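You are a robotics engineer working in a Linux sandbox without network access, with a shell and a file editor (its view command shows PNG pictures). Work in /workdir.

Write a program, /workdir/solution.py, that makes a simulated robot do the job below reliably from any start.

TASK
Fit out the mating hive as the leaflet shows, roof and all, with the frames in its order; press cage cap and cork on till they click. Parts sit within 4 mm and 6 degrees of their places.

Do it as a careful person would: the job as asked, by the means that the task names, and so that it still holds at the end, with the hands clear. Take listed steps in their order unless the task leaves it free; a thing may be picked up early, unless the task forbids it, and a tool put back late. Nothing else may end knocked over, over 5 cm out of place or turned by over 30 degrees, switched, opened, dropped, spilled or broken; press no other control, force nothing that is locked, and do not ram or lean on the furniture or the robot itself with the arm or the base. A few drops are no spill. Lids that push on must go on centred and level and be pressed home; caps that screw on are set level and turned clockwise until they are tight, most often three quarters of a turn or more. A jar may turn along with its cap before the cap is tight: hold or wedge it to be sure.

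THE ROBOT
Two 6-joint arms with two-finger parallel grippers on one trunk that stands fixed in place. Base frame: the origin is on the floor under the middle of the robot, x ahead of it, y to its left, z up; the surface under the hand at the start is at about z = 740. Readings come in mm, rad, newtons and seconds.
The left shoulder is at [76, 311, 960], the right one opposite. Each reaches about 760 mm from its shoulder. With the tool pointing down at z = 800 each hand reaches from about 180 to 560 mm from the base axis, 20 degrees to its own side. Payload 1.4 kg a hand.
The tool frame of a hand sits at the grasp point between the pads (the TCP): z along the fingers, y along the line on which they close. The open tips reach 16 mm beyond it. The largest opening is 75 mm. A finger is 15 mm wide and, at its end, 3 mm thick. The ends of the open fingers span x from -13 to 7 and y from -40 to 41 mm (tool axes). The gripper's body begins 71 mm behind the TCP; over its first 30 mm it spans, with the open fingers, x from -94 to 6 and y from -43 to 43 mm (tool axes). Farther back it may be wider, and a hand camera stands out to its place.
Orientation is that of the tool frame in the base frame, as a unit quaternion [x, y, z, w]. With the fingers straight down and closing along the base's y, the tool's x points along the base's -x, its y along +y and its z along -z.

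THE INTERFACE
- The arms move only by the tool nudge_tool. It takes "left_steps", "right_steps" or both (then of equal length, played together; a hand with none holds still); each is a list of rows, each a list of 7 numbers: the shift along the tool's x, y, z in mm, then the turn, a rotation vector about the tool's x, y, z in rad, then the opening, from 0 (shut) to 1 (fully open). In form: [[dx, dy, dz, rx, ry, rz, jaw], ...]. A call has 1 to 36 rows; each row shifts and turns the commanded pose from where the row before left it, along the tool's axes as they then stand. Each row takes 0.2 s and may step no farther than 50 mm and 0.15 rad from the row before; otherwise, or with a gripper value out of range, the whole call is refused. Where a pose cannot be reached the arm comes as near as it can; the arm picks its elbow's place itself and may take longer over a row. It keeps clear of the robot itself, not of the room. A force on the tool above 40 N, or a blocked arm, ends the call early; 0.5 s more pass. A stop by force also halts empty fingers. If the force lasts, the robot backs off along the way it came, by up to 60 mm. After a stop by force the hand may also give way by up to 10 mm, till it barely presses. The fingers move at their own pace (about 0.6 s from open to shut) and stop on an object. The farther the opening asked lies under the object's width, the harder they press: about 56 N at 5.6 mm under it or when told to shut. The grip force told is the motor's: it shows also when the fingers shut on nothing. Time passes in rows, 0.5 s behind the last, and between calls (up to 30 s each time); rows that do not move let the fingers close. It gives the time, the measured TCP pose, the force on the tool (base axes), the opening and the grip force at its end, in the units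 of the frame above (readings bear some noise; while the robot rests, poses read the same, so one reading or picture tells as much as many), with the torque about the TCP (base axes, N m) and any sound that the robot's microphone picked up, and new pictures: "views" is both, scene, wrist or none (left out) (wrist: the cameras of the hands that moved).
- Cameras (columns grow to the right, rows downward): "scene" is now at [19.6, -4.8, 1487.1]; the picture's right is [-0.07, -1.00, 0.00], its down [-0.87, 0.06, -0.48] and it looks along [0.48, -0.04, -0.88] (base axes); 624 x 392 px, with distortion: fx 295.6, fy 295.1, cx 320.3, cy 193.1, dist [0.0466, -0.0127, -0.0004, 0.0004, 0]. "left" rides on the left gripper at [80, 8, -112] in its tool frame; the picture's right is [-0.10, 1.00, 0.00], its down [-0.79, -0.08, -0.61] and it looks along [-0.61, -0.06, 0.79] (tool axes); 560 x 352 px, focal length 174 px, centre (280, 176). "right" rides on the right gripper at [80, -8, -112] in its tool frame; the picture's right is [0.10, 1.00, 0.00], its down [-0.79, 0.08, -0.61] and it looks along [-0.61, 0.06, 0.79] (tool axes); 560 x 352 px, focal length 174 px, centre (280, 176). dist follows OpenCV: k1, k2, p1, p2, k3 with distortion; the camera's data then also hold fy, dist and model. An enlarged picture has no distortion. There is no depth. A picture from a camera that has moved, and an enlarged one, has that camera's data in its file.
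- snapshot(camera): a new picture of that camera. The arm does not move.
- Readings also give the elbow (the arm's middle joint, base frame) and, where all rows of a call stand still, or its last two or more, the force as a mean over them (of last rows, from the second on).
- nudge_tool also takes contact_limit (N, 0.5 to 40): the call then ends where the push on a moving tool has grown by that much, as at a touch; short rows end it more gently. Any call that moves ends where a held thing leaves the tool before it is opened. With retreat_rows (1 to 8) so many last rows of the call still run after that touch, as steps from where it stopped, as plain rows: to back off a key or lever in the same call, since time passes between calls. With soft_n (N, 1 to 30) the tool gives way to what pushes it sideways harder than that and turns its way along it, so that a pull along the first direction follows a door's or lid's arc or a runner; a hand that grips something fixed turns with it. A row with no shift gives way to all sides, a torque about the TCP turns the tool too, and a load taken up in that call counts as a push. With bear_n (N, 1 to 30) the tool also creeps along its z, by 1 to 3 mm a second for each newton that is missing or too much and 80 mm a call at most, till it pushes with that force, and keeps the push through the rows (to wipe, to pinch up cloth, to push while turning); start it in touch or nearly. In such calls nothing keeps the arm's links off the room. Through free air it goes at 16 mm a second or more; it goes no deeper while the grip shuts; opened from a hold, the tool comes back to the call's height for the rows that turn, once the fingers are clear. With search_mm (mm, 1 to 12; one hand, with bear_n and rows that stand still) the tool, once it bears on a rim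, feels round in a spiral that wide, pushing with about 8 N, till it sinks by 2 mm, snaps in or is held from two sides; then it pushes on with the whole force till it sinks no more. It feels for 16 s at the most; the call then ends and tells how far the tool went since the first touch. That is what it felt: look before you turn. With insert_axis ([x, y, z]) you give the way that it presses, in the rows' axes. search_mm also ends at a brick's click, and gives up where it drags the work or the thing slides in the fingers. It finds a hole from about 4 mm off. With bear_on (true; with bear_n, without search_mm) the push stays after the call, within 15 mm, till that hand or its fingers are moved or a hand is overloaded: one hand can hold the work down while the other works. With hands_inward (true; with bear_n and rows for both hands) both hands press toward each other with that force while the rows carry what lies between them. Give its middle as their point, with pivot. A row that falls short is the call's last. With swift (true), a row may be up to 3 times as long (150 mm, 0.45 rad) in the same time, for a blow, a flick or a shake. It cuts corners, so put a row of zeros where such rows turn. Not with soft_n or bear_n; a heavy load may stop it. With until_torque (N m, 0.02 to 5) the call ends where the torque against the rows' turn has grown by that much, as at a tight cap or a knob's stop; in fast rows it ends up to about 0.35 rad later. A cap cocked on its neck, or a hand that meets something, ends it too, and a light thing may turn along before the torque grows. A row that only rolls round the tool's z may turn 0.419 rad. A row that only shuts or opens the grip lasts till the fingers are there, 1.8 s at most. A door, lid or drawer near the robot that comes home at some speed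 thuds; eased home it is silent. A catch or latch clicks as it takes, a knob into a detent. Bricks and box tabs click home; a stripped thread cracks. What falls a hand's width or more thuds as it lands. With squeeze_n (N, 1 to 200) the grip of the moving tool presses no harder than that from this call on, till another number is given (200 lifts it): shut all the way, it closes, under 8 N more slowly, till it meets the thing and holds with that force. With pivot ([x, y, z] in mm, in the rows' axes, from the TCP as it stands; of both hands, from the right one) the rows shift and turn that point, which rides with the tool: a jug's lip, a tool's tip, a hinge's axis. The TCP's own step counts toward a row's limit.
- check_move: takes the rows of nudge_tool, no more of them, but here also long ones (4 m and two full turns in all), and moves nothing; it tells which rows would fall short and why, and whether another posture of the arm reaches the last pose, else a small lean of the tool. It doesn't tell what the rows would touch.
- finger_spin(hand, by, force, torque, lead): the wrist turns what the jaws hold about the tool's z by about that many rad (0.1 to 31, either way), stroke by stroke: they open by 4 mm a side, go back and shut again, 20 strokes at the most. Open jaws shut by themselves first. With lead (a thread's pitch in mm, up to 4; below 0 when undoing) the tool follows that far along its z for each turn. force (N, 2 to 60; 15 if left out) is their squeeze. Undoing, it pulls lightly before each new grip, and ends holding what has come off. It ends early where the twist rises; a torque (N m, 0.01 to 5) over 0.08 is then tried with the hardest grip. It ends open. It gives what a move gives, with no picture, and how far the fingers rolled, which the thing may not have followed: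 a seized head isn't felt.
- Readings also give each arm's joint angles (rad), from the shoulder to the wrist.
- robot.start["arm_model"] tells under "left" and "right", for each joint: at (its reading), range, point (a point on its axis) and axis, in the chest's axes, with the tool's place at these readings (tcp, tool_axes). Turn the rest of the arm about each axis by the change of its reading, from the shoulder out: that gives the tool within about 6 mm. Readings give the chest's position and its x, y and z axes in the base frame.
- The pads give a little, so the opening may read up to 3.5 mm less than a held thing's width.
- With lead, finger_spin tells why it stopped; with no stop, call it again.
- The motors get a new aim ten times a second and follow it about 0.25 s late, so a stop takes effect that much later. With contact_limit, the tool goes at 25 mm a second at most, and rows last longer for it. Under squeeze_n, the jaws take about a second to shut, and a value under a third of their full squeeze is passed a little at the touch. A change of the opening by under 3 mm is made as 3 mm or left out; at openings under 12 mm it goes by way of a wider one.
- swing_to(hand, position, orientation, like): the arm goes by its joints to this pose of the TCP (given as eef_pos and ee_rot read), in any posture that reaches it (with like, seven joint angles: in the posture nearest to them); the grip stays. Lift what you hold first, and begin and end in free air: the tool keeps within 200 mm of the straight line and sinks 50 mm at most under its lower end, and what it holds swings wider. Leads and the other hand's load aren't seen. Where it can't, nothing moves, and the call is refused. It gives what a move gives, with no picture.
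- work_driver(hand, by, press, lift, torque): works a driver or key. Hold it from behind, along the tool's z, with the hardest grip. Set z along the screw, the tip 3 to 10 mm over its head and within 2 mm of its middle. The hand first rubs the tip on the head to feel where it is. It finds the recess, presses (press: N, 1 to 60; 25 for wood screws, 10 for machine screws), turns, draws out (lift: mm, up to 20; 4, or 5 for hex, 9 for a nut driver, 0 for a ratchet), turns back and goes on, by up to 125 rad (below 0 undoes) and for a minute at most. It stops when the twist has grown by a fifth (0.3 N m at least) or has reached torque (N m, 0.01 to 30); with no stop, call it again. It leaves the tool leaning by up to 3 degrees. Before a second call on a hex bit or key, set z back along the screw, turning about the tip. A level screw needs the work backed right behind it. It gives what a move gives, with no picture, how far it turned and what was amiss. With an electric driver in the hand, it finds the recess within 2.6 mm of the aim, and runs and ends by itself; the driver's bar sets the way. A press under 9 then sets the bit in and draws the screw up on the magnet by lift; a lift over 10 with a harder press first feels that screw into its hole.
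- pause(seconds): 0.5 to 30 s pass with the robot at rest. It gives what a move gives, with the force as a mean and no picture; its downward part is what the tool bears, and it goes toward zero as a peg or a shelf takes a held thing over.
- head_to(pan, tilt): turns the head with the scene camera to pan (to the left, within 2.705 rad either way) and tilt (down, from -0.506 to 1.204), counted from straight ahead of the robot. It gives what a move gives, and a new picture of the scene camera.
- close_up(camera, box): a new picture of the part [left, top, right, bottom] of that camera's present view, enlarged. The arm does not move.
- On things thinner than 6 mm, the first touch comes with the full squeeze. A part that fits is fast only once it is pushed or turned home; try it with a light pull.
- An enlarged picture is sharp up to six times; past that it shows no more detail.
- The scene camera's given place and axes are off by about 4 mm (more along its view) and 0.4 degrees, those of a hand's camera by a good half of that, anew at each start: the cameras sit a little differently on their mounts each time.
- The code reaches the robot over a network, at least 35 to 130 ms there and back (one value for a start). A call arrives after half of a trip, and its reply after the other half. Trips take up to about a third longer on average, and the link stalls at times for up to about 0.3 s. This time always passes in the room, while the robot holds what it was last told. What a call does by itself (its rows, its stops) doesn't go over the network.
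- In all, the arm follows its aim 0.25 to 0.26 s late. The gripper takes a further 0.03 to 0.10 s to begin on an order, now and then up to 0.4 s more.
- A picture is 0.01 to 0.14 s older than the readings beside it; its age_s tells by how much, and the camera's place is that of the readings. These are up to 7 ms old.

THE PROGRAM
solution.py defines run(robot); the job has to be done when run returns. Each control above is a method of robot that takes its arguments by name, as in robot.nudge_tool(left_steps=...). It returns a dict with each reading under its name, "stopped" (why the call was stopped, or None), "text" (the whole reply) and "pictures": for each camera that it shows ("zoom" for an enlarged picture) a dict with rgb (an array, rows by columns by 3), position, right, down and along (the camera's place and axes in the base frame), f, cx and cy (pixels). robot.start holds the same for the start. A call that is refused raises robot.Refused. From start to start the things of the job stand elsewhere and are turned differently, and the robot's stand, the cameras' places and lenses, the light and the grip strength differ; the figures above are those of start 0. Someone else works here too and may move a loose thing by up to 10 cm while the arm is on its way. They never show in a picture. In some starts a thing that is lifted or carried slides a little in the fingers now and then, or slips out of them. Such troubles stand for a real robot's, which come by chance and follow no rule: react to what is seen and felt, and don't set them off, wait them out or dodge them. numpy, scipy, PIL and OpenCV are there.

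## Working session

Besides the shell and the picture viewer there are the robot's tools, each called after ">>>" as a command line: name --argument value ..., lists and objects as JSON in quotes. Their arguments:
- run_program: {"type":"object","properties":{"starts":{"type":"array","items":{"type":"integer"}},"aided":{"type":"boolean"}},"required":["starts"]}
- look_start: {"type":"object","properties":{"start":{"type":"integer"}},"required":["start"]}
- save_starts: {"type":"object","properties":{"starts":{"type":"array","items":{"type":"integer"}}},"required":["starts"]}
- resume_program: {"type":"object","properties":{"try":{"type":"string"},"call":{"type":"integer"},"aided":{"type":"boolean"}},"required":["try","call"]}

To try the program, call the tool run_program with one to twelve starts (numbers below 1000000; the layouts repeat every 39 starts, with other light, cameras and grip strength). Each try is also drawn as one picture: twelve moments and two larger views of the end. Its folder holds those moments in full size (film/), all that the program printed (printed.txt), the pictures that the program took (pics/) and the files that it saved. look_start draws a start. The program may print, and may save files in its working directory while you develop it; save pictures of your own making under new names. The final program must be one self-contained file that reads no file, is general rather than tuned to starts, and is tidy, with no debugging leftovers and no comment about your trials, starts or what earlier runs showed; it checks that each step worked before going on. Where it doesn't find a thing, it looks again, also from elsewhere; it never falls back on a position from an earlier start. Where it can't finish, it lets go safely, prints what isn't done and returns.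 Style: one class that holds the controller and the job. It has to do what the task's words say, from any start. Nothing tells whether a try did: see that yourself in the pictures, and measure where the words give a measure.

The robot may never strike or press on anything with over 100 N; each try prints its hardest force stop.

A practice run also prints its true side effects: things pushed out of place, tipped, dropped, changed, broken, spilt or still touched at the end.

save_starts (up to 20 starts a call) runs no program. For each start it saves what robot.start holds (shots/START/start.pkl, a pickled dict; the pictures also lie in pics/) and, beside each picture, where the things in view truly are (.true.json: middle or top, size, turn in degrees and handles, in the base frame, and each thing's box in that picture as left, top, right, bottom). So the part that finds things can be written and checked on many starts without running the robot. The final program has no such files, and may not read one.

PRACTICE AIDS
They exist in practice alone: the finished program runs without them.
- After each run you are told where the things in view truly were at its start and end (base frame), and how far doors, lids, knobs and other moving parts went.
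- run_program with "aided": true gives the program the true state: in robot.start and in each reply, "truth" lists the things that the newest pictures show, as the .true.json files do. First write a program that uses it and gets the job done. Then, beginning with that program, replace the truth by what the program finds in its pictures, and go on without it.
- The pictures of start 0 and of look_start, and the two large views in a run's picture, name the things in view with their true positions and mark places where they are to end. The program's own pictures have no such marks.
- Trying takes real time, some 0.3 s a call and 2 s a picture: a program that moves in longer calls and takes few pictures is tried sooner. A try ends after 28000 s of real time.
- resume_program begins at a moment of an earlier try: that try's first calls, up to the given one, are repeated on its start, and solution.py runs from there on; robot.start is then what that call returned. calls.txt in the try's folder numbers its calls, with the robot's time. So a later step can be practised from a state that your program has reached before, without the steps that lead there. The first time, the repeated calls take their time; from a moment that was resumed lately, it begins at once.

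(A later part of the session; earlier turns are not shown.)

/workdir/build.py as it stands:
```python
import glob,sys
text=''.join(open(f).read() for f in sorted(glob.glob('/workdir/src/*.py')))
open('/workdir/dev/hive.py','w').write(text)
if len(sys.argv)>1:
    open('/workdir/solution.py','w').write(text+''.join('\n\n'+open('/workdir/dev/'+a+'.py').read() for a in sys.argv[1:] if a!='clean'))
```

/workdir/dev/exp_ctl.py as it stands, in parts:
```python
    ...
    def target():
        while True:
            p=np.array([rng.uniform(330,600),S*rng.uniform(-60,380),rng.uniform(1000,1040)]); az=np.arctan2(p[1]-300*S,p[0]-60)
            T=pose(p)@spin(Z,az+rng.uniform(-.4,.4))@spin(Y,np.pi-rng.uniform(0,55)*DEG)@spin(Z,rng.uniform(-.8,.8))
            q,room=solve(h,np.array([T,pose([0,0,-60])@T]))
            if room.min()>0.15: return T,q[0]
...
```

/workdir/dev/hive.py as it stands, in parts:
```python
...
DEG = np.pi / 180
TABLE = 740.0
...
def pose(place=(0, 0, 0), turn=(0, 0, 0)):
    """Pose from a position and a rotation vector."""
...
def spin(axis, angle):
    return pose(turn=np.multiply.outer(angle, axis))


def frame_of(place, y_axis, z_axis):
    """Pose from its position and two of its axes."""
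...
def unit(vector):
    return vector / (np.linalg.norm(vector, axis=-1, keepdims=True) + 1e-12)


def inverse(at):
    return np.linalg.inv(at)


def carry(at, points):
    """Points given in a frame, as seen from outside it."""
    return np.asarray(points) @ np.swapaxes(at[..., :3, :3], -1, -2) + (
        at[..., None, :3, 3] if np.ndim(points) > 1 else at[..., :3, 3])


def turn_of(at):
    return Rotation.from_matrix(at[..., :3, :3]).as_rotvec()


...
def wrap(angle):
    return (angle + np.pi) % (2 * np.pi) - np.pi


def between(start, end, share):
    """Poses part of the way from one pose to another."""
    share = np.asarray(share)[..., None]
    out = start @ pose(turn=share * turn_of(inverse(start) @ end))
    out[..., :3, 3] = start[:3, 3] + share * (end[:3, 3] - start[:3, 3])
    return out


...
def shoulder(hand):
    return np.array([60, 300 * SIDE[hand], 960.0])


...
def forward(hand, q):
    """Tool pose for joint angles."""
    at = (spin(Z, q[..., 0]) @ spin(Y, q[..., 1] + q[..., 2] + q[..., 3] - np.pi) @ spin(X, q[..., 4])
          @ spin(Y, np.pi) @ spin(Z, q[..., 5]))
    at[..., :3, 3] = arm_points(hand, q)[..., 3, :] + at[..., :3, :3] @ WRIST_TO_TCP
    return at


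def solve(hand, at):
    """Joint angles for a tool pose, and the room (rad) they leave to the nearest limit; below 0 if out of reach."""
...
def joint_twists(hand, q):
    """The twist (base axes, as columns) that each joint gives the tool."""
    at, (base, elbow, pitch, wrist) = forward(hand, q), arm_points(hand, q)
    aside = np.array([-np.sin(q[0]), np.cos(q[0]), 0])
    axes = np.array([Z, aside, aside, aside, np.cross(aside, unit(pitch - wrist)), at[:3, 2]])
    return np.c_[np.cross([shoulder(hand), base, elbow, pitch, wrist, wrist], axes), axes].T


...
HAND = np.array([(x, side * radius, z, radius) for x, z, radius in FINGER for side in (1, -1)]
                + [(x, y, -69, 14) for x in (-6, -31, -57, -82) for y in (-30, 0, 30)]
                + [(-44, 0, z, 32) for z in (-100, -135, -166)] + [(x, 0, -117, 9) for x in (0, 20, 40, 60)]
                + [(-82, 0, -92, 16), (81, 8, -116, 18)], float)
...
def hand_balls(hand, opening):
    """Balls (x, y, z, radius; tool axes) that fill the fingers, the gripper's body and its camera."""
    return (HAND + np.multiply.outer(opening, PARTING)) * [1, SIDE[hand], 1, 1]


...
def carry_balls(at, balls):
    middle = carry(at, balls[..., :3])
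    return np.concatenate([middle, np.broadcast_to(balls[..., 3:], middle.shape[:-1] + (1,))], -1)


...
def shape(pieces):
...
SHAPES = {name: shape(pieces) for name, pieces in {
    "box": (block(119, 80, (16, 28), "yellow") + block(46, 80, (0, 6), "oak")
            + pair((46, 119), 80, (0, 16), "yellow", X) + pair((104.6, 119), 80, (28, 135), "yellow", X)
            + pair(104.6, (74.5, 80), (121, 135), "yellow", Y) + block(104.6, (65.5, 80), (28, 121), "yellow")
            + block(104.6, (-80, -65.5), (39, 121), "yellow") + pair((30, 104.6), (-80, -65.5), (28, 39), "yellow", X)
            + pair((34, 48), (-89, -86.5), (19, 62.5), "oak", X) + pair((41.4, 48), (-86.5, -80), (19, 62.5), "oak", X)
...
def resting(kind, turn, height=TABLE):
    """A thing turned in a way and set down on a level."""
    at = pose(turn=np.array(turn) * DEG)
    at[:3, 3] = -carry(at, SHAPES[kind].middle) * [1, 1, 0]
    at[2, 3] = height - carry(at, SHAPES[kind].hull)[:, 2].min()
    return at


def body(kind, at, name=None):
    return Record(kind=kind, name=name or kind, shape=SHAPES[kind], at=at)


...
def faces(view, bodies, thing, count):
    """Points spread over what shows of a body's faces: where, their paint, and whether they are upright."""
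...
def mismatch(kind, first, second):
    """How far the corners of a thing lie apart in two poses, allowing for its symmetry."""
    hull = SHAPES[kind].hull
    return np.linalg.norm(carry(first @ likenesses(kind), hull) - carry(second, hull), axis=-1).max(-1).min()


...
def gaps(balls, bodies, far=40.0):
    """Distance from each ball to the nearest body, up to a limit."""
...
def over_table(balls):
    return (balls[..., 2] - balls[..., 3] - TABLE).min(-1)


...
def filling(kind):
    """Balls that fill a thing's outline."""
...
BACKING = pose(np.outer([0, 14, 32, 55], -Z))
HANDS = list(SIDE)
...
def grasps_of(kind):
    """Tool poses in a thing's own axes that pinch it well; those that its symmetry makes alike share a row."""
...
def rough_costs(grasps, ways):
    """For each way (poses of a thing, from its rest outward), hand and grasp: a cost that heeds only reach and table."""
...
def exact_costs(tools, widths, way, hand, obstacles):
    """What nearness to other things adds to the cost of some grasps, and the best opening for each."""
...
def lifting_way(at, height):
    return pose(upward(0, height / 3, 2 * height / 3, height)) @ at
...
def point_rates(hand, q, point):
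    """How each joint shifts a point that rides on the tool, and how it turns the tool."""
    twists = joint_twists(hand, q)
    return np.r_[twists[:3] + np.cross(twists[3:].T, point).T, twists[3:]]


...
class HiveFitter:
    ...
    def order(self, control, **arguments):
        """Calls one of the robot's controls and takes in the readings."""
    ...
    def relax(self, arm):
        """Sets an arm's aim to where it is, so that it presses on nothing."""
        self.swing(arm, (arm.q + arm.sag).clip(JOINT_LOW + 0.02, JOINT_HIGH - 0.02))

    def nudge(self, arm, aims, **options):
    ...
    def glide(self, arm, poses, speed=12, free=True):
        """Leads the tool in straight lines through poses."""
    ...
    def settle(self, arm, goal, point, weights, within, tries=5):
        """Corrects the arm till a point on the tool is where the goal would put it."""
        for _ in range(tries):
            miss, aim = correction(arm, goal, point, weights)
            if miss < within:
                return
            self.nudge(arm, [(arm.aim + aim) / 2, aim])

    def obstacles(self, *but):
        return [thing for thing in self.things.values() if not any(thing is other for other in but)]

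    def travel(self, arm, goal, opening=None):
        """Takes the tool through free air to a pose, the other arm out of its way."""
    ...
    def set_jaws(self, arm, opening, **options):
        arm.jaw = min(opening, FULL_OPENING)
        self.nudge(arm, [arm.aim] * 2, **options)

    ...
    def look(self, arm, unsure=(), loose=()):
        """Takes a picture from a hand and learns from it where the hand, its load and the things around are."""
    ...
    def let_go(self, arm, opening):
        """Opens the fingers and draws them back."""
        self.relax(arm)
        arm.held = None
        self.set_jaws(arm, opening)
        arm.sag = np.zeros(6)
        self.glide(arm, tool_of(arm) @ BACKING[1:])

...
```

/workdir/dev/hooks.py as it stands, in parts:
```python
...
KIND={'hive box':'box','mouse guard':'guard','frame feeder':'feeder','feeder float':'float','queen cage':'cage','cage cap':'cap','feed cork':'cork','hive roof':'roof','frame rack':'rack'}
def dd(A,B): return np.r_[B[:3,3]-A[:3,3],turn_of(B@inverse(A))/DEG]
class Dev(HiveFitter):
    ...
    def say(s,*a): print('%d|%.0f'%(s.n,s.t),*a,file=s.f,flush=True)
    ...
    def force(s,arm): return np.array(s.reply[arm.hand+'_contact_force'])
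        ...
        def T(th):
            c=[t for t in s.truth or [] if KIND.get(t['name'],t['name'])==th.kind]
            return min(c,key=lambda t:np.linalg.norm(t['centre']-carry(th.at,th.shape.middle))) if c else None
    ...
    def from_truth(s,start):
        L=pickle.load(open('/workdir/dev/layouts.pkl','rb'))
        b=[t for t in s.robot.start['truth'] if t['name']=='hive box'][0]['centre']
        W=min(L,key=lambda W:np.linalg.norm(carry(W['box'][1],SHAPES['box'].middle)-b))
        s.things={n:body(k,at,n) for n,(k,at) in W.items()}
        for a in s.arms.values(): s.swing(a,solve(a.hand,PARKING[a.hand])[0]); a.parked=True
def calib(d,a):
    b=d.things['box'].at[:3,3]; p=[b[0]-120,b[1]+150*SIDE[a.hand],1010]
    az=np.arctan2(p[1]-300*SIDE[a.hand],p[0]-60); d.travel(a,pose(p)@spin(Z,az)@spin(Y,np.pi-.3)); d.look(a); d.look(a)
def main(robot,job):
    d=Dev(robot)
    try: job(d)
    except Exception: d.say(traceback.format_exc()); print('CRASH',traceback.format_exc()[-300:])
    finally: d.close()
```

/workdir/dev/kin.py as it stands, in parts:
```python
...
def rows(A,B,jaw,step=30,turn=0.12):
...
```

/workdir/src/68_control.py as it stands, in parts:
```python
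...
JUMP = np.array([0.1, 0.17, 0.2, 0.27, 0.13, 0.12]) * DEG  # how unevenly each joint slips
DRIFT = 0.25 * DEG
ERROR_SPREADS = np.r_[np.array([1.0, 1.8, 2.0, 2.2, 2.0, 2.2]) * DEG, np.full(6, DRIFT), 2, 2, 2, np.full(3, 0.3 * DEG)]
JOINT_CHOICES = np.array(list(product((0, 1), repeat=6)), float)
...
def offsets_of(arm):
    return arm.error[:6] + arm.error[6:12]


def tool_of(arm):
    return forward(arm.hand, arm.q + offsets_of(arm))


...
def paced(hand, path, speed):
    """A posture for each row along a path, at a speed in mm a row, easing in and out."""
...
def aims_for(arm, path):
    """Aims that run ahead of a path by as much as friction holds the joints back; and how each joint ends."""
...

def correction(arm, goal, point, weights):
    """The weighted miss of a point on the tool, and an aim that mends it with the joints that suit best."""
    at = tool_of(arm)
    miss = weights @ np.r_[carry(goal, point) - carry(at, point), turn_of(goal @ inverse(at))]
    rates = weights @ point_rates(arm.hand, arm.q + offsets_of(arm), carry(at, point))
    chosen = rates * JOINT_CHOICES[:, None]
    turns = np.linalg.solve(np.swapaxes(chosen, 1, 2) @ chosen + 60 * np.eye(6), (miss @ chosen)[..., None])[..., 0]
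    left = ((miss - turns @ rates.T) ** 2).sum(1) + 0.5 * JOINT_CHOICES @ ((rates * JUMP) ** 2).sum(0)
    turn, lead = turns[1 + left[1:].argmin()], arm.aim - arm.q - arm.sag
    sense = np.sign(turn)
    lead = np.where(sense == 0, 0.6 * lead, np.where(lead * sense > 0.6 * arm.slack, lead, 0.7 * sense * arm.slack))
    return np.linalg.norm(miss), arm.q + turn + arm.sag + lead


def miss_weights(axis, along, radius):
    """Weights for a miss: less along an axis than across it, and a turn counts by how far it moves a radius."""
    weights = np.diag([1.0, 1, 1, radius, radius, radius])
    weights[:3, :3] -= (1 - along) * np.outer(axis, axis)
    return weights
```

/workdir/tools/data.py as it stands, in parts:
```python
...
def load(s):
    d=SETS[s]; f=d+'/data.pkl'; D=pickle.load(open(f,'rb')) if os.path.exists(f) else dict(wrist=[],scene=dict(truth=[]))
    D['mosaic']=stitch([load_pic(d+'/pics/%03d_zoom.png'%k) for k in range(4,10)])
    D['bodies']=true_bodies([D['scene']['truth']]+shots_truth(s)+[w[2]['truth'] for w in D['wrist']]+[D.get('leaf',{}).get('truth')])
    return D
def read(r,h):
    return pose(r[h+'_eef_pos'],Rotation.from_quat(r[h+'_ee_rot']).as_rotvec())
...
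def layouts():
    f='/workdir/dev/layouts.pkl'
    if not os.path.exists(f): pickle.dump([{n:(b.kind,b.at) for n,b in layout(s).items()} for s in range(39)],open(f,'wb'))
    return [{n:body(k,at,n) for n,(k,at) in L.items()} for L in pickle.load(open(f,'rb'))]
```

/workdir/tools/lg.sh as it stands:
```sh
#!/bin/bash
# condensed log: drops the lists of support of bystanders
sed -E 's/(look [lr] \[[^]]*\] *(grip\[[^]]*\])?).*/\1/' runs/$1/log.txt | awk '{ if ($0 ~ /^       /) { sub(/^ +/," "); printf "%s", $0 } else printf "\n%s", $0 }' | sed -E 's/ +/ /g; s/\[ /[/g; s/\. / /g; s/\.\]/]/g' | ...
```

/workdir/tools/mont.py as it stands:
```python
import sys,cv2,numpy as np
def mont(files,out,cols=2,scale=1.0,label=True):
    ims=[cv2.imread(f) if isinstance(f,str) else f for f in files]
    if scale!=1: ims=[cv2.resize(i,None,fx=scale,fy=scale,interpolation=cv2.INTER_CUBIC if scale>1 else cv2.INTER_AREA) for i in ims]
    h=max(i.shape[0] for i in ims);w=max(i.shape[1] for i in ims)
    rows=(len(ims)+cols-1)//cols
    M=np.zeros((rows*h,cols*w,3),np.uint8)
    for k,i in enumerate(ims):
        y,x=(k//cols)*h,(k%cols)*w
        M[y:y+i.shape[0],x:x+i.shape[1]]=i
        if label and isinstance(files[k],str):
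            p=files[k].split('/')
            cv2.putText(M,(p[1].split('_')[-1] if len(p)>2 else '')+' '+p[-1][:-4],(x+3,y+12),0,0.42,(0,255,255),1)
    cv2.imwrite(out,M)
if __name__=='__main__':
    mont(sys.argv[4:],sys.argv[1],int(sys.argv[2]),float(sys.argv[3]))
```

>>> run_program --starts '[12]' --aided true

```text
start 12: the program ran to its end; ended at 131 s after 73 calls; force stops 0; side effects: none; picture: runs/019_start12/film.png
truly, at the start (base frame, mm): hive box middle [543.0, -74.0, 807.0], turned -98.0 degrees; landing board middle [616.0, 123.0, 753.0], turned -161.0 degrees; mouse guard middle [757.0, 136.0, 745.0], turned -129.0 degrees; foundation frame middle [396.0, 261.0, 797.0], turned -79.0 degrees; brood frame middle [412.0, 183.0, 797.0], turned -79.0 degrees; brood frame middle [388.0, 301.0, 797.0], turned -79.0 degrees; honey frame middle [404.0, 222.0, 797.0], turned -79.0 degrees; frame feeder middle [422.0, 129.0, 797.0], turned -79.0 degrees; feeder float middle [330.0, -148.0, 782.0], turned -5.0 degrees; crown board middle [395.0, -452.0, 755.0], turned -88.0 degrees; hive roof middle [616.0, -367.0, 773.0], turned -84.0 degrees; cage cap middle [396.0, -121.0, 746.0], turned 113.0 degrees; feed cork middle [386.0, -251.0, 752.0], turned -82.0 degrees; frame rack middle [406.0, 212.0, 787.0], turned -79.0 degrees; parts block middle [600.0, 260.0, 752.0], turned -90.0 degrees
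truly, at the end (base frame, mm): hive box middle [543.0, -74.0, 807.0], turned -98.0 degrees; landing board middle [616.0, 123.0, 753.0], turned -161.0 degrees; mouse guard middle [757.0, 136.0, 745.0], turned -129.0 degrees; foundation frame middle [396.0, 261.0, 797.0], turned -79.0 degrees; brood frame middle [412.0, 183.0, 797.0], turned -79.0 degrees; brood frame middle [388.0, 301.0, 797.0], turned -79.0 degrees; honey frame middle [404.0, 222.0, 797.0], turned -79.0 degrees; frame feeder middle [422.0, 129.0, 797.0], turned -79.0 degrees; feeder float middle [330.0, -148.0, 782.0], turned -5.0 degrees; crown board middle [395.0, -452.0, 755.0], turned -88.0 degrees; hive roof middle [616.0, -367.0, 773.0], turned -84.0 degrees; cage cap middle [396.0, -121.0, 746.0], turned 113.0 degrees; feed cork middle [386.0, -251.0, 752.0], turned -82.0 degrees
```

```bash
cd /workdir && tools/lg.sh 019_start12 | tail -n +3; cat > tools/stiff.py <<'E'
from data import *
R=pickle.load(open(sys.argv[1]+'/press.pkl','rb')); D=[];T=[]
for h,aim,q,F,M in R:
    J=point_rates(h,q,forward(h,q)[:3,3]); T.append(-(J[:3].T@F/1000+J[3:].T@M)); D.append(aim-q)
D=np.array(D);T=np.array(T)
for j in range(6):
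    p=np.polyfit(D[:,j],T[:,j],1); print(j,p,'res',np.std(T[:,j]-np.polyval(p,D[:,j])),'range',np.ptp(D[:,j])/DEG)
E
python3 tools/stiff.py runs/019_start12
```

```text
5|8 look l [-0 -0.1 0.2 -0.1 0 0.1] 
7|14 look l [2.1 0.2 2.9 0.1 -0.8 -0.1] 
8|18 touch [329.3 519.5 744.1] [3.1 -0.5 7.5]
9|19 5 F [-1.4 -2.4 6.1] tip [0.9 -0.7 0.4] turn [-0.1 -0.1 0 ] dq [0.1 1.2 0.6 -1.4 0.1 0.1]
10|20 10 F [-0.1 0.5 9 ] tip [1.1 -1.4 -0 ] turn [-0.1 -0.1 -0.1] dq [0.1 2.4 0.9 -2.4 0 0 ]
11|22 18 F [0.5 -0.2 17 ] tip [1.2 -1.4 -1.1] turn [-0.1 -0.1 -0.1] dq [0 4.1 1.9 -4.4 0 0 ]
12|23 26 F [-0.7 0.9 24.6] tip [0.1 -1.2 -2.2] turn [-0.2 0 -0.1] dq [-0.1 6.1 2.6 -6.5 0.1 -0.1]
13|25 32 F [-0.4 -0.2 29.9] tip [-0.4 -1.7 -4 ] turn [-0.2 0.1 -0.1] dq [0 7.3 3.2 -8.1 0.1 0 ]
14|26 15 F [-3.4 -2.2 16.3] tip [0.3 -0.3 -1.2] turn [-0.1 -0.1 0.1] dq [-0.1 3.9 1.7 -4.2 0 0.1]
15|28 0 F [0.1 -1 1.8] tip [0.4 -0.4 1 ] turn [-0.1 -0.1 0.1] dq [0 0.4 0 -0.4 0.1 0 ]
18|32 look l [0 0 0 -0 -0 -0] 
19|35 touch [419 600.2 740.8] [1.8 -0.8 3.7]
20|36 5 F [0.2 0.3 3 ] tip [-5.4 -6.2 -4.8] turn [-1.2 1.2 -0.1] dq [0.1 1.4 0.6 1.2 0.1 0 ]
21|38 10 F [0.8 0.2 4.6] tip [-23.6 -20.8 -24.6] turn [-4.2 5.2 -0.1] dq [0.1 1.3 1.2 2 -0.3 -0.1]
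22|39 18 F [1.9 4.8 10.9] tip [-31.4 -17.6 -34.9] turn [-3.6 6.8 0.9] dq [-0.3 3.9 2.9 6.4 -1.8 -0 ]
23|41 26 F [-0.9 2 21.5] tip [-38.2 -15.5 -43.4] turn [-3.7 7.8 1.5] dq [-0.5 6.5 4 8.3 -1.6 -0.3]
24|42 32 F [2.9 7 25.9] tip [-43.5 -9.9 -52.4] turn [-3.4 8.1 2.6] dq [-0.8 7.9 5 10.2 -2 -0.4]
25|44 15 F [-0.5 1.5 17.4] tip [-39.3 -6.1 -48.7] turn [-3.1 7.1 2.6] dq [-0.1 4.7 2.6 4.4 -0.4 -0.2]
26|45 0 F [2.4 2.3 2 ] tip [-35.6 -5.2 -45.3] turn [-2.7 6.5 2.5] dq [0.2 0.4 0 0.2 0.1 0.1]
29|50 look l [0 0 0 -0 0 -0] 
30|54 touch [517.4 601 740.6] [-6.2 -3.9 5.2]
31|55 5 F [1.2 -0.1 4.8] tip [-12 -7.8 -13.1] turn [-1.8 2.9 -0.1] dq [0 1.6 0.4 2.4 -0 -0.1]
32|57 10 F [1.5 0.5 9.5] tip [-17.4 -10.7 -18.7] turn [-2.6 4.5 -0.1] dq [0 3.5 2.3 7.4 -0.2 -0.1]
33|58 18 F [1.2 1.1 17 ] tip [-26.2 -13.2 -27.2] turn [-3.7 6.5 0.5] dq [-0.1 6.1 3.9 13.9 -0.5 0.1]
34|60 26 F [3.6 4.3 21.8] tip [-32.7 -12.7 -35 ] turn [-4.4 7.9 1.4] dq [-0.2 8.4 5.9 20.4 -1 0.2]
35|62 ! nudge_tool stopped in row 4 (left hand): the arm was blocked (hand on something outside); the commanded pose is now the measured one ['stopped in row 4 (left hand): the arm was blocked (hand on something outside); the commanded pose is now th
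36|62 TROUBLE the left arm was stopped: stopped in row 4 (left hand): the arm was blocked (hand on something outside); the commanded pose is now the measured one
38|66 look l [3.1 -2.4 -2.8 -1.3 0.5 -1.2] 
39|70 touch [421.8 601.1 741.2] [1.2 -0.8 3.6]
40|71 5 F [0.5 -0.2 3.4] tip [-8.1 -8.4 -6.9] turn [-1.8 1.8 -0.2] dq [0.2 1.4 0.4 1.1 -0.7 -0.4]
41|73 10 F [1.1 0.2 4.8] tip [-24 -23.5 -23.4] turn [-5.5 4.9 -0.7] dq [-0.1 2 1.1 2.4 -0.9 -1 ]
42|74 18 F [2.1 1.3 16.1] tip [-27.4 -25.9 -26.4] turn [-6.2 5.3 -0.5] dq [-0.1 5.1 2.7 7.6 -3.8 -1.2]
43|76 26 F [1.4 3 23.4] tip [-30.5 -27.5 -31.6] turn [-7.2 5.1 0.1] dq [-0.4 7.1 3.9 11.3 -5 -1.5]
44|77 32 F [2.6 4.1 26.7] tip [-33.2 -28.7 -37.6] turn [-9.2 4.4 0.5] dq [-0.9 8.6 5.2 13.1 -4.7 -2.1]
45|79 15 F [1.2 -0.6 17.6] tip [-27.7 -23 -30.8] turn [-8.7 2.9 0.6] dq [-0.4 5 2.7 6.3 -2.1 -1 ]
46|80 0 F [2.4 0.3 0.2] tip [-24.2 -20.4 -27.5] turn [-8.2 2.2 0.6] dq [0 0.2 0.1 0.4 -0 0.1]
50|90 look r [-2.5 0.8 -0.9 0.5 0.7 -0.7] 
51|90 look r [0.1 0.5 0.2 0 0 -0.2] 
53|95 look r [4.7 2.1 2 0.1 -0.2 0.1] 
54|99 touch [301.3 -627.4 743.5] [1.3 -1.9 5.3]
55|100 5 F [-3.6 5.8 5.4] tip [-0.5 -0.9 0.3] turn [0.2 0.3 -0.1] dq [0.2 0.8 1.4 -1.9 0.3 -0 ]
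56|102 10 F [-2.6 6.1 9.2] tip [-1.5 -1 -0.5] turn [0.6 0.7 -0.2] dq [0.3 2 2 -3.2 0.2 0.1]
57|103 18 F [-4.3 7 19 ] tip [-2.2 -1.5 -1.4] turn [1 1 -0.3] dq [0.3 4.2 3 -5.3 0.2 0.1]
58|104 26 F [-1.8 5.9 25.7] tip [-1.6 -1.7 -2.2] turn [1.6 1.3 -0.3] dq [0.1 6.1 4.6 -8.2 0.2 0.1]
59|106 32 F [-2 4.5 30.7] tip [-3.6 -0.4 -5.8] turn [2.5 1.9 -0.4] dq [0.3 7.6 4.9 -10.1 0.3 0.1]
60|107 15 F [-4.1 7.8 16.5] tip [-1.4 -2 -1.1] turn [2.4 1.8 -0.3] dq [0 4.1 2.7 -5.6 0.2 0.1]
61|109 0 F [-3 8 1.6] tip [-1.3 -0.5 1.1] turn [2.8 2.1 -0.2] dq [0 -0.2 0.4 -0.9 0 -0 ]
64|114 look r [-1.4 -4.2 -3.2 0.5 0.4 0.7] 
65|118 touch [395.1 -647 742.2] [-0.9 -0.6 6.3]
66|119 5 F [-5 5.9 5.2] tip [-1.5 -1.4 -0.2] turn [0.3 0.1 -0.2] dq [0.5 1 1.6 2.1 1.1 0.5]
67|121 10 F [-3.5 4.2 9.7] tip [-2.8 -1.3 -1 ] turn [0.5 0.3 -0.4] dq [0.3 2.7 2.2 5.2 2.3 1 ]
68|122 18 F [-1.3 5.2 18.4] tip [-5.7 0.1 -4.1] turn [1.3 1.2 -0.6] dq [0.3 4.9 4.5 8.2 4.2 1.7]
69|124 26 F [-0.1 5 25.1] tip [-10 3.7 -11.5] turn [2.4 2.3 -0.6] dq [0.3 7.1 5.6 12.2 5.9 2.5]
70|125 32 F [-3 5.4 32 ] tip [-11 3.8 -13.2] turn [2.8 2.5 -0.8] dq [0.3 9.5 6.5 14.7 7.4 2.8]
71|127 15 F [-1.4 3.9 19.8] tip [-4.5 -0.7 -3.3] turn [2.1 1.9 -0.5] dq [0.1 4.9 4.4 5.7 3.5 1.6]
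72|129 0 F [-5.1 5.7 1.3] tip [-2.6 -4.7 2 ] turn [1.4 1.5 -0.5] dq [0.3 -0.1 0.6 -0.2 0.3 0.2]
73|131 real 130
0 [23.77 -0.31] res 0.5042189669469491 range 1.3601374268979223
1 [81.4  -0.27] res 0.5792971102801512 range 9.69726280695823
2 [66.85 -0.55] res 1.6024308465313943 range 6.497747695833725
3 [11.03 -0.5 ] res 0.7039647734141465 range 30.502093280901263
4 [7.67 0.02] res 0.148663043308209 range 12.350669158569854
5 [ 5.97 -0.03] res 0.06955513851876652 range 4.977778924521066
```

```bash
cd /workdir && cat > tools/g1.py <<'E'
from data import *
Ls=layouts(); G=grasps_of('guard'); rows=[]
for s,W in enumerate(Ls):
    g=W['guard']; c=carry(g.at,g.shape.middle); d=shoulder('left')-c; up=g.at[:3,2]
    rel=wrap(np.arctan2(up[1],up[0])-np.arctan2(d[1],d[0]))/DEG
    r=rough_costs(G,[lifting_way(g.at,30)])[0]
    near=sorted((gaps(carry_balls(g.at,filling('guard')),[o],200.).min(),n) for n,o in W.items() if o is not g)[:2]
    rows.append((np.hypot(*d[:2]),'%2d d=%.0f dr=%.0f rel=%4.0f n=%d,%d '%(s,np.hypot(*d[:2]),np.hypot(*(shoulder('right')-c)[:2]),rel,*np.isfinite(r).sum(1))+' '.join('%s %.0f'%(n[:5],v) for v,n in near)))
for r in sorted(rows): print(r[1])
at=resting('guard',(60,0,0)); T=at@G.tools; ok=over_table(carry_balls(T,hand_balls('left',G.widths+9)))>0.5
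import collections
C=collections.defaultdict(list)
for t,w,c in zip(T[ok],G.widths[ok],G.costs[ok]):
    if w==8: C['handle cam %s'%('toward plate' if t[1,0]>0 else 'away')].append(round(np.arctan2(t[1,2],-t[2,2])/DEG))
    else: C['faces'].append((round(np.arctan2(t[0,2],t[1,2])/DEG),round(np.arcsin(-t[2,2])/DEG)))
for k,v in C.items(): print(k,sorted(set(v)))
E
python3 tools/g1.py
```

```text
25 d=348 dr=806 rel= -37 n=67,0 rack 20 secon 46
32 d=370 dr=801 rel= 179 n=3,0 parts 31 rack 35
10 d=372 dr=748 rel=-174 n=3,0 parts 5 rack 58
24 d=376 dr=846 rel=-123 n=21,0 rack 75 secon 101
 3 d=423 dr=842 rel=-105 n=59,0 parts 0 feede 21
17 d=432 dr=842 rel= -72 n=97,0 rack 20 secon 47
37 d=436 dr=594 rel= -74 n=101,0 rack 13 landi 35
19 d=437 dr=707 rel=  20 n=144,86 parts 57 box 60
20 d=458 dr=946 rel=-148 n=0,0 rack 54 cage 62
13 d=473 dr=781 rel= 172 n=0,0 rack 10 parts 20
 5 d=483 dr=737 rel=-159 n=0,0 rack 19 honey 35
 9 d=490 dr=902 rel= -45 n=120,0 parts -6 rack 118
38 d=527 dr=665 rel= -97 n=46,0 rack 18 feede 36
11 d=546 dr=645 rel= -55 n=98,0 leafl 49 box 51
33 d=562 dr=790 rel= -57 n=93,0 landi 4 parts 5
31 d=574 dr=824 rel=   7 n=208,0 parts 58 landi 74
26 d=576 dr=754 rel=  98 n=39,43 parts 31 leafl 52
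34 d=583 dr=847 rel=-115 n=0,0 parts -1 landi 143
14 d=592 dr=788 rel=  54 n=96,0 parts 9 leafl 78
27 d=604 dr=965 rel= 164 n=0,0 rack 113 secon 134
21 d=609 dr=820 rel=  12 n=217,0 landi 35 rack 131
 2 d=614 dr=635 rel=  42 n=121,193 box 24 cap 46
16 d=623 dr=715 rel=  58 n=82,194 parts 11 landi 14
22 d=626 dr=973 rel= 118 n=12,0 parts 11 rack 142
 8 d=629 dr=867 rel=  42 n=109,0 parts 26 cage 134
35 d=633 dr=971 rel= -71 n=49,0 parts 35 landi 92
36 d=646 dr=821 rel= -28 n=135,0 parts 19 cage 41
23 d=649 dr=988 rel=-128 n=0,0 cage 82 parts 95
30 d=660 dr=887 rel=-151 n=0,0 cage 20 landi 42
18 d=677 dr=965 rel= -15 n=184,0 landi 146 rack 171
29 d=679 dr=919 rel=  -5 n=220,0 parts 113 landi 183
15 d=691 dr=944 rel=-137 n=0,0 leafl 59 parts 106
 0 d=702 dr=956 rel= -93 n=0,0 landi 70 parts 73
 4 d=715 dr=989 rel=-142 n=0,0 cage 95 landi 159
12 d=716 dr=822 rel= -26 n=123,0 leafl 21 landi 50
 1 d=721 dr=757 rel=-171 n=0,0 landi 33 box 36
 7 d=725 dr=939 rel=-126 n=0,0 cage 72 parts 91
28 d=738 dr=938 rel=  99 n=0,0 landi 58 cage 175
 6 d=742 dr=743 rel=  90 n=2,65 landi 46 box 78
handle cam toward plate [12, 24]
faces [(-52, 20), (-40, 24), (-27, 27), (-14, 29), (0, 30), (14, 29), (27, 27), (40, 24), (52, 20), (63, 14)]
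```

```bash
cd /workdir && cat > src/62_slide.py <<'E'


# ---------------------------------------------------------------- sliding things over the table

# Where two fingertips may press on a thing to take it along: the middle, the face's normal, and their spacing.
PRESSES = {"guard": [((0, 0, 42), Y, 44), ((0, 0, 26), Y, 40), ((0, -4, 20), -Y, 40)],
           "landing board": [((0, 4, 9), Z, 48)] + [((x, y, 9), Z, 16) for x in (-26, 26) for y in (-20, 22)],
           "roof": [((x, y, 45), Z, 40) for x in (-90, 0, 90) for y in (-50, 50)]}
WEIGHTS = {"box": 12.0, "roof": 6.0}
SLIDING_FRICTION = 0.5


@cache
def presses_of(kind):
    """Tool poses in a thing's own axes at which both fingertips rest on one of its faces."""
    options = []
    for (middle, normal, width), turn, lean in product(PRESSES[kind], np.arange(24) * 15 * DEG, np.arange(-5, 6) * 12 * DEG):
        axis = carry(spin(normal, turn), X)
        tool = frame_of((0, 0, 0), axis, carry(spin(axis, lean), -normal))
        balls = carry_balls(tool, hand_balls("left", width))
        lowest = (balls[:, :3] @ normal - balls[:, 3]).argmin()
        touch = balls[lowest, :3] - balls[lowest, 3] * normal
        if HAND[lowest, 2] > 10:
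            options.append((pose(middle - touch + (touch @ axis) * axis) @ tool, width))
    tools, widths = (np.array(column) for column in zip(*options))
    balls = carry_balls(tools[:, None] @ BACKING, hand_balls("left", widths[:, None]))
    keep = gaps(balls[..., HAND[:, 2] < 0, :] , [body(kind, pose())], 4.0).min((1, 2)) > 3
    return Record(tools=tools[keep], widths=widths[keep], costs=20 / widths[keep], alike=1)


def choose_stroke(holds, route, obstacles):
    """The hold that takes a thing farthest along a route; None if there is none."""
    for count in np.unique(np.ceil(len(route) * np.array([0.12, 0.25, 0.4, 0.6, 0.8, 1])).astype(int).clip(2))[::-1]:
        way, best = route[:count], None
        for hand, costs in zip(HANDS, rough_costs(holds, [way])[0] + rough_costs(holds, [way[::-1]])[0]):
            some = np.argsort(costs)[:min(90, np.isfinite(costs).sum())]
            if len(some):
                extra, openings = exact_costs(holds.tools[some], holds.widths[some], way, hand, obstacles)
                k = (costs[some] + extra).argmin()
                if costs[some[k]] + extra[k] < (best.cost if best else np.inf):
                    best = Record(hand=hand, tool=holds.tools[some[k]], width=holds.widths[some[k]], way=way,
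                                  openings=[openings[k]] * 2, cost=costs[some[k]] + extra[k])
        if best:
            return best
    return None


def drag_loads(kind, poses, points, press):
    """The wrench (base axes) that a hand must give at each of some points to slide a thing through poses."""
    hull = carry(poses, SHAPES[kind].hull)
    feet = hull[:, hull[0, :, 2] < TABLE + 3]
    ways = unit(np.gradient(feet, axis=0)) * [1, 1, 0]
    rubs = SLIDING_FRICTION * (WEIGHTS.get(kind, 0.5) + press) * ways
    forces = rubs.mean(1) - press * Z
    twisting = np.cross(feet - points[:, None], rubs).mean(1) * Z
    return np.c_[forces, np.cross(points, forces) + twisting]
E
python3 - <<'E'
s=open('/workdir/src/68_control.py').read()
s=s.replace("DRIFT = 0.25 * DEG\n","STIFFNESS = np.array([80e3, 80e3, 80e3, 10e3, 10e3, 10e3])  # N mm a rad\nDRIFT = 0.25 * DEG\n")
s=s.replace("def correction(","""def give(hand, q, wrench):
    \"\"\"How far the aim must lie beyond a posture for the tool to exert a wrench.\"\"\"
    return wrench @ joint_twists(hand, q) / STIFFNESS


def correction(""")
open('/workdir/src/68_control.py','w').write(s)
E
cat > dev/exp4.py <<'E'
def truth_of(d,kind):
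    t=[t for t in d.truth if KIND.get(t['name'],t['name'])==kind]
    if not t: return None
    t=t[0]; S=SHAPES[kind]; at=pose(t['centre'])@spin(Z,t['yaw']*DEG)@spin(X,t['tilt']*DEG if kind=='guard' else 0)@pose(-S.middle)
    at[2,3]-=carry(at,S.hull)[:,2].min()-740
    return at
def stroke(d,th,target,press):
    n=int(max(mismatch(th.kind,th.at,target),np.abs(turn_of(target@inverse(th.at))).sum()*60)/15)+2
    mid=pose(th.shape.middle); route=between(th.at@mid,target@mid,np.linspace(0,1,n))@inverse(mid)
    m=choose_stroke(presses_of(th.kind) if press else grasps_of(th.kind),route,[o for o in d.obstacles(th) if o.kind not in('cap','cork','float')])
    if not m: d.say('no stroke'); return
    a=d.arms[m.hand]; at0=th.at
    d.say('SLIDE',th.name,m.hand,'%d/%d'%(len(m.way),n),'tool',m.tool[:3,3],m.width,'z',(th.at@m.tool)[:3,2]*10,'plan',dd(at0@mid,m.way[-1]@mid))
    d.travel(a,th.at@m.tool@BACKING[-1],m.width if press else m.openings[0]); d.look(a,unsure=[th])
    way=th.at@inverse(at0)@m.way; at0=th.at; goal=th.at@m.tool; w=miss_weights(goal[:3,2],0.6,25)
    d.glide(a,[goal@BACKING[1]],8); d.settle(a,goal@BACKING[1],8*Z,w,2.5,2); d.glide(a,[goal],5,free=False)
    if not press: d.set_jaws(a,0)
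    tools=way@m.tool; path=paced(a.hand,np.r_[[a.q],solve(a.hand,tools)[0][1:]-offsets_of(a)],7)
    aims,_=aims_for(a,path); qs=np.r_[[a.q],path]+offsets_of(a); T=forward(a.hand,qs); pts=carry(T,12*Z)
    loads=drag_loads(th.kind,T@inverse(m.tool),pts,press); p0=np.r_[-press*Z,np.cross(pts[0],-press*Z)]
    if press: g=give(a.hand,qs[0],p0); d.nudge(a,[a.q+a.sag+g/2,a.q+a.sag+g]); d.say('  pressed',dd(goal,tool_of(a)),d.force(a))
    aims=aims+np.array([give(a.hand,q,l) for q,l in zip(qs,loads)]); h=len(aims)//2
    d.nudge(a,aims[:h]); d.say('  half',dd(T[h-1],tool_of(a)),d.force(a),'ff',loads[h-1,:3])
    d.nudge(a,aims[h:]); d.say('  end',dd(T[-1],tool_of(a)),d.force(a),'ff',loads[-1,:3],'open',a.opening)
    d.relax(a)
    if not press: d.set_jaws(a,m.openings[0])
    d.glide(a,tool_of(a)@BACKING[1:]); d.order('snapshot',camera=a.hand); d.looks.append({}); t=truth_of(d,th.kind)
    if t is None: d.say('  unseen'); th.at=way[-1]; return
    d.say('  GOT',dd(at0@mid,t@mid)); th.at=t
def job(d):
    d.from_truth(0)
    for h in HANDS: calib(d,d.arms[h])
    def toward(th,hand,mm,turn):
        c=carry(th.at,th.shape.middle); return pose(c+mm*unit((shoulder(hand)-c)*[1,1,0]))@spin(Z,turn*DEG)@pose(-c)@th.at
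    W=d.things
    for name,hand,mm,turn,N in (('guard','left',30,0,8),('guard','left',0,50,10),('guard','left',10,50,10),('guard','left',0,-50,6),('landing board','left',40,0,10),('landing board','left',0,40,10),('roof','right',45,0,18),('box','left',0,-40,0),('box','left',40,0,0)):
        try: stroke(d,W[name],toward(W[name],hand,mm,turn),N)
        except RuntimeError as e:
            d.say('TROUBLE',e)
            for a in d.arms.values():
                if not a.parked: d.let_go(a,50)
def run(robot): main(robot,job)
E
python3 build.py hooks exp4
```

```text
(no output)
```

>>> run_program --starts '[4,27,0,28]' --aided true

```text
start 4: the program ran to its end; ended at 3 s after 2 calls; force stops 0; side effects: none; picture: runs/020_start4/film.png
truly, at the start (base frame, mm): hive box middle [609.0, -92.0, 807.0], turned 59.0 degrees; landing board middle [694.0, 152.0, 753.0], turned -119.0 degrees; mouse guard middle [770.0, 388.0, 745.0], turned 135.0 degrees; foundation frame middle [437.0, 326.0, 797.0], turned -87.0 degrees; brood frame middle [441.0, 246.0, 797.0], turned -87.0 degrees; brood frame middle [435.0, 366.0, 797.0], turned -87.0 degrees; honey frame middle [439.0, 286.0, 797.0], turned -87.0 degrees; frame feeder middle [393.0, 58.0, 787.0], turned -166.0 degrees; feeder float middle [564.0, 154.0, 782.0], turned 167.0 degrees; crown board middle [437.0, -410.0, 755.0], turned -96.0 degrees; queen cage middle [626.0, 450.0, 776.0], turned 6.0 degrees; hive roof middle [709.0, -425.0, 773.0], turned 17.0 degrees; cage cap middle [409.0, -150.0, 746.0], turned -90.0 degrees; feed cork middle [407.0, -84.0, 752.0], turned -44.0 degrees; frame rack middle [440.0, 276.0, 787.0], turned -87.0 degrees
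truly, at the end (base frame, mm): hive box middle [609.0, -92.0, 807.0], turned 59.0 degrees; landing board middle [694.0, 152.0, 753.0], turned -119.0 degrees; mouse guard middle [770.0, 388.0, 745.0], turned 135.0 degrees; foundation frame middle [437.0, 326.0, 797.0], turned -87.0 degrees; brood frame middle [441.0, 246.0, 797.0], turned -87.0 degrees; brood frame middle [435.0, 366.0, 797.0], turned -87.0 degrees; honey frame middle [439.0, 286.0, 797.0], turned -87.0 degrees; frame feeder middle [393.0, 58.0, 787.0], turned -166.0 degrees; feeder float middle [564.0, 154.0, 782.0], turned 167.0 degrees; crown board middle [437.0, -410.0, 755.0], turned -96.0 degrees; queen cage middle [626.0, 450.0, 776.0], turned 6.0 degrees; hive roof middle [709.0, -425.0, 773.0], turned 17.0 degrees; cage cap middle [409.0, -150.0, 746.0], turned -90.0 degrees; feed cork middle [407.0, -84.0, 752.0], turned -44.0 degrees
CRASH ,pose(p)@spin(Z,az)@spin(Y,np.pi-.3)); d.look(a); d.look(a)
                                                  ~~~~~~~~^^^^^^^^^^^^^^^^^^^^^^^^^^^^^^^^^^^^^^^
  File "solution.py", line 1248, in travel
    raise RuntimeError(f"the {arm.hand} arm finds no way")
RuntimeError: the left arm finds no way

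start 27: the program ran to its end; ended at 13 s after 6 calls; force stops 0; side effects: none; picture: runs/020_start27/film.png
truly, at the start (base frame, mm): hive box middle [627.0, 30.0, 807.0], turned -174.0 degrees; landing board middle [706.0, 215.0, 753.0], turned -5.0 degrees; mouse guard middle [639.0, 472.0, 745.0], turned 91.0 degrees; foundation frame middle [420.0, 350.0, 797.0], turned -91.0 degrees; brood frame middle [419.0, 270.0, 797.0], turned -91.0 degrees; brood frame middle [421.0, 390.0, 797.0], turned -91.0 degrees; honey frame middle [420.0, 310.0, 797.0], turned -91.0 degrees; frame feeder middle [418.0, 215.0, 797.0], turned -91.0 degrees; feeder float middle [407.0, 80.0, 782.0], turned -29.0 degrees; crown board middle [465.0, -389.0, 755.0], turned -86.0 degrees; queen cage middle [554.0, 220.0, 776.0], turned 162.0 degrees; hive roof middle [667.0, -228.0, 773.0], turned -90.0 degrees; cage cap middle [442.0, -40.0, 746.0], turned 79.0 degrees; feed cork middle [362.0, -210.0, 752.0], turned 78.0 degrees; frame rack middle [420.0, 300.0, 787.0], turned -91.0 degrees
truly, at the end (base frame, mm): hive box middle [627.0, 30.0, 807.0], turned -174.0 degrees; landing board middle [706.0, 215.0, 753.0], turned -5.0 degrees; mouse guard middle [639.0, 472.0, 745.0], turned 91.0 degrees; foundation frame middle [420.0, 350.0, 797.0], turned -91.0 degrees; brood frame middle [419.0, 270.0, 797.0], turned -91.0 degrees; brood frame middle [421.0, 390.0, 797.0], turned -91.0 degrees; honey frame middle [420.0, 310.0, 797.0], turned -91.0 degrees; frame feeder middle [418.0, 215.0, 797.0], turned -91.0 degrees; feeder float middle [407.0, 80.0, 782.0], turned -29.0 degrees; crown board middle [465.0, -389.0, 755.0], turned -86.0 degrees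; queen cage middle [554.0, 220.0, 776.0], turned 162.0 degrees; hive roof middle [667.0, -228.0, 773.0], turned -90.0 degrees; cage cap middle [442.0, -40.0, 746.0], turned 79.0 degrees; feed cork middle [362.0, -210.0, 752.0], turned 78.0 degrees
CRASH pose(p)@spin(Z,az)@spin(Y,np.pi-.3)); d.look(a); d.look(a)
                                                  ~~~~~~~~^^^^^^^^^^^^^^^^^^^^^^^^^^^^^^^^^^^^^^^
  File "solution.py", line 1248, in travel
    raise RuntimeError(f"the {arm.hand} arm finds no way")
RuntimeError: the right arm finds no way

start 0: the program ran to its end; ended at 34 s after 17 calls; force stops 0; side effects: mh landing is still touched; picture: runs/020_start0/film.png
truly, at the start (base frame, mm): hive box middle [496.0, 12.0, 807.0], turned -83.0 degrees; landing board middle [617.0, 245.0, 753.0], turned 170.0 degrees; mouse guard middle [760.0, 351.0, 745.0], turned -179.0 degrees; foundation frame middle [457.0, 357.0, 797.0], turned -97.0 degrees; brood frame middle [447.0, 278.0, 797.0], turned -97.0 degrees; brood frame middle [462.0, 397.0, 797.0], turned -97.0 degrees; honey frame middle [452.0, 317.0, 797.0], turned -97.0 degrees; frame feeder middle [321.0, 204.0, 787.0], turned 1.0 degrees; feeder float middle [642.0, -65.0, 782.0], turned 1.0 degrees; crown board middle [378.0, -388.0, 755.0], turned -86.0 degrees; queen cage middle [659.0, 61.0, 776.0], turned 108.0 degrees; hive roof middle [653.0, -393.0, 773.0], turned -35.0 degrees; cage cap middle [436.0, -223.0, 746.0], turned 62.0 degrees; feed cork middle [345.0, -88.0, 752.0], turned -13.0 degrees; frame rack middle [451.0, 307.0, 787.0], turned -97.0 degrees; parts block middle [600.0, 360.0, 752.0], turned -90.0 degrees
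truly, at the end (base frame, mm): hive box middle [496.0, 12.0, 807.0], turned -83.0 degrees; landing board middle [617.0, 245.0, 753.0], turned 170.0 degrees; mouse guard middle [760.0, 351.0, 745.0], turned -179.0 degrees; foundation frame middle [457.0, 357.0, 797.0], turned -97.0 degrees; brood frame middle [447.0, 278.0, 797.0], turned -97.0 degrees; brood frame middle [462.0, 397.0, 797.0], turned -97.0 degrees; honey frame middle [452.0, 317.0, 797.0], turned -97.0 degrees; frame feeder middle [321.0, 204.0, 787.0], turned 1.0 degrees; feeder float middle [642.0, -65.0, 782.0], turned 1.0 degrees; crown board middle [378.0, -388.0, 755.0], turned -86.0 degrees; queen cage middle [659.0, 61.0, 776.0], turned 108.0 degrees; hive roof middle [653.0, -393.0, 773.0], turned -35.0 degrees; cage cap middle [436.0, -223.0, 746.0], turned 62.0 degrees; feed cork middle [345.0, -88.0, 752.0], turned -13.0 degrees; parts block middle [600.0, 360.0, 752.0], turned -90.0 degrees; frame rack middle [451.0, 307.0, 787.0], turned -97.0 degrees
solution.py:983: RuntimeWarning: Mean of empty slice.
  forces = rubs.mean(1) - press * Z
  ret = um.true_divide(
solution.py:984: RuntimeWarning: Mean of empty slice.
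  twisting = np.cross(feet - points[:, None], rubs).mean(1) * Z
  r = _umath_linalg.det(a, signature=signature)
CRASH ~~^^^^^^^^^^^^^^^^^^^^^^^^
    raise LinAlgError("SVD did not converge")
numpy.linalg.LinAlgError: SVD did not converge

start 28: the program ran to its end; ended at 2 s after 2 calls; force stops 0; side effects: none; picture: runs/020_start28/film.png
truly, at the start (base frame, mm): hive box middle [620.0, -50.0, 807.0], turned 156.0 degrees; landing board middle [673.0, 192.0, 753.0], turned -163.0 degrees; mouse guard middle [798.0, 279.0, 745.0], turned 7.0 degrees; foundation frame middle [462.0, 327.0, 797.0], turned -98.0 degrees; brood frame middle [451.0, 248.0, 797.0], turned -98.0 degrees; brood frame middle [468.0, 366.0, 797.0], turned -98.0 degrees; honey frame middle [457.0, 287.0, 797.0], turned -98.0 degrees; frame feeder middle [443.0, 193.0, 797.0], turned -98.0 degrees; feeder float middle [406.0, 68.0, 782.0], turned 8.0 degrees; crown board middle [448.0, -417.0, 755.0], turned -76.0 degrees; queen cage middle [584.0, 363.0, 776.0], turned 163.0 degrees; hive roof middle [675.0, -324.0, 773.0], turned -89.0 degrees; cage cap middle [435.0, -59.0, 746.0], turned -138.0 degrees; feed cork middle [411.0, -164.0, 752.0], turned 58.0 degrees; frame rack middle [455.0, 277.0, 787.0], turned -98.0 degrees
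truly, at the end (base frame, mm): hive box middle [620.0, -50.0, 807.0], turned 156.0 degrees; landing board middle [673.0, 192.0, 753.0], turned -163.0 degrees; mouse guard middle [798.0, 279.0, 745.0], turned 7.0 degrees; foundation frame middle [462.0, 327.0, 797.0], turned -98.0 degrees; brood frame middle [451.0, 248.0, 797.0], turned -98.0 degrees; brood frame middle [468.0, 366.0, 797.0], turned -98.0 degrees; honey frame middle [457.0, 287.0, 797.0], turned -98.0 degrees; frame feeder middle [443.0, 193.0, 797.0], turned -98.0 degrees; feeder float middle [406.0, 68.0, 782.0], turned 8.0 degrees; crown board middle [448.0, -417.0, 755.0], turned -76.0 degrees; queen cage middle [584.0, 363.0, 776.0], turned 163.0 degrees; hive roof middle [675.0, -324.0, 773.0], turned -89.0 degrees; cage cap middle [435.0, -59.0, 746.0], turned -138.0 degrees; feed cork middle [411.0, -164.0, 752.0], turned 58.0 degrees
CRASH ,pose(p)@spin(Z,az)@spin(Y,np.pi-.3)); d.look(a); d.look(a)
                                                  ~~~~~~~~^^^^^^^^^^^^^^^^^^^^^^^^^^^^^^^^^^^^^^^
  File "solution.py", line 1248, in travel
    raise RuntimeError(f"the {arm.hand} arm finds no way")
RuntimeError: the left arm finds no way
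```

```bash
cd /workdir && for s in 4 27 0 28; do echo; echo == $s; tools/lg.sh 020_start$s | grep -vE "look|settle"; done
```

```text
== 4

2|3 Traceback (most recent call last):
 File "solution.py", line 1428, in main
 try: job(d) ~~~^^^
 File "solution.py", line 1464, in job
 for h in HANDS: calib(d,d.arms[h]) ~~~~~^^^^^^^^^^^^^
 File "solution.py", line 1425, in calib
 File "solution.py", line 1248, in travel
 raise RuntimeError(f"the {arm.hand} arm finds no way")
RuntimeError: the left arm finds no way

2|3 real 3

== 27

6|13 Traceback (most recent call last):
 File "solution.py", line 1428, in main
 try: job(d) ~~~^^^
 File "solution.py", line 1464, in job
 for h in HANDS: calib(d,d.arms[h]) ~~~~~^^^^^^^^^^^^^
 File "solution.py", line 1425, in calib
 File "solution.py", line 1248, in travel
 raise RuntimeError(f"the {arm.hand} arm finds no way")
RuntimeError: the right arm finds no way

6|13 real 14

== 0

9|16 no stroke
9|16 no stroke
9|16 no stroke
9|16 no stroke
9|16 SLIDE landing board left 3/4 tool [2.4 -0.2 24.9] 48 z [2 -5.5 -8.1] plan [-26.5 2.6 0 0 0 -0 ]
17|34 pressed [-1 6.6 -3.1 0.8 0.5 0.8] [6.4 1.4 9.1]
17|34 Traceback (most recent call last):
 File "solution.py", line 1428, in main
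 try: job(d) ~~~^^^
 File "solution.py", line 1469, in job
 try: stroke(d,W[name],toward(W[name],hand,mm,turn),N) ~~~~~~^^^^^^^^^^^^^^^^^^^^^^^^^^^^^^^^^^^^^^^^^^
 File "solution.py", line 1455, in stroke
 d.nudge(a,aims[:h]); d.say(' half',dd(T[h-1],tool_of(a)),d.force(a),'ff',loads[h-1,:3])
 ~~~~~~~^^^^^^^^^^^^
 File "solution.py", line 1191, in nudge
 rows = rows_through(forward(arm.hand, np.r_[[arm.aim], aims]), arm.jaw)
 File "solution.py", line 1089, in rows_through
 count = int(max(np.linalg.norm(end[:3, 3] - start[:3, 3]) / 48, np.linalg.norm(turn_of(inverse(start) @ end)) / 0.145)) ~~~~~~~^^^^^^^^^^^^^^^^^^^^^^
 File "solution.py", line 62, in turn_of
 return Rotation.from_matrix(at[..., :3, :3]).as_rotvec() ~~~~~~~~~~~~~~~~~~~~^^^^^^^^^^^^^^^^^
 File "scipy/spatial/transform/_rotation.pyx", line 1159, in scipy.spatial.transform._rotation.Rotation.from_matrix
 u, s, vh = gufunc(a, signature=signature) ~~~~~~^^^^^^^^^^^^^^^^^^^^^^^^
 raise LinAlgError("SVD did not converge")
numpy.linalg.LinAlgError: SVD did not converge

17|34 real 38

== 28

2|2 Traceback (most recent call last):
 File "solution.py", line 1428, in main
 try: job(d) ~~~^^^
 File "solution.py", line 1464, in job
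 for h in HANDS: calib(d,d.arms[h]) ~~~~~^^^^^^^^^^^^^
 File "solution.py", line 1425, in calib
 File "solution.py", line 1248, in travel
 raise RuntimeError(f"the {arm.hand} arm finds no way")
RuntimeError: the left arm finds no way

2|2 real 2
```

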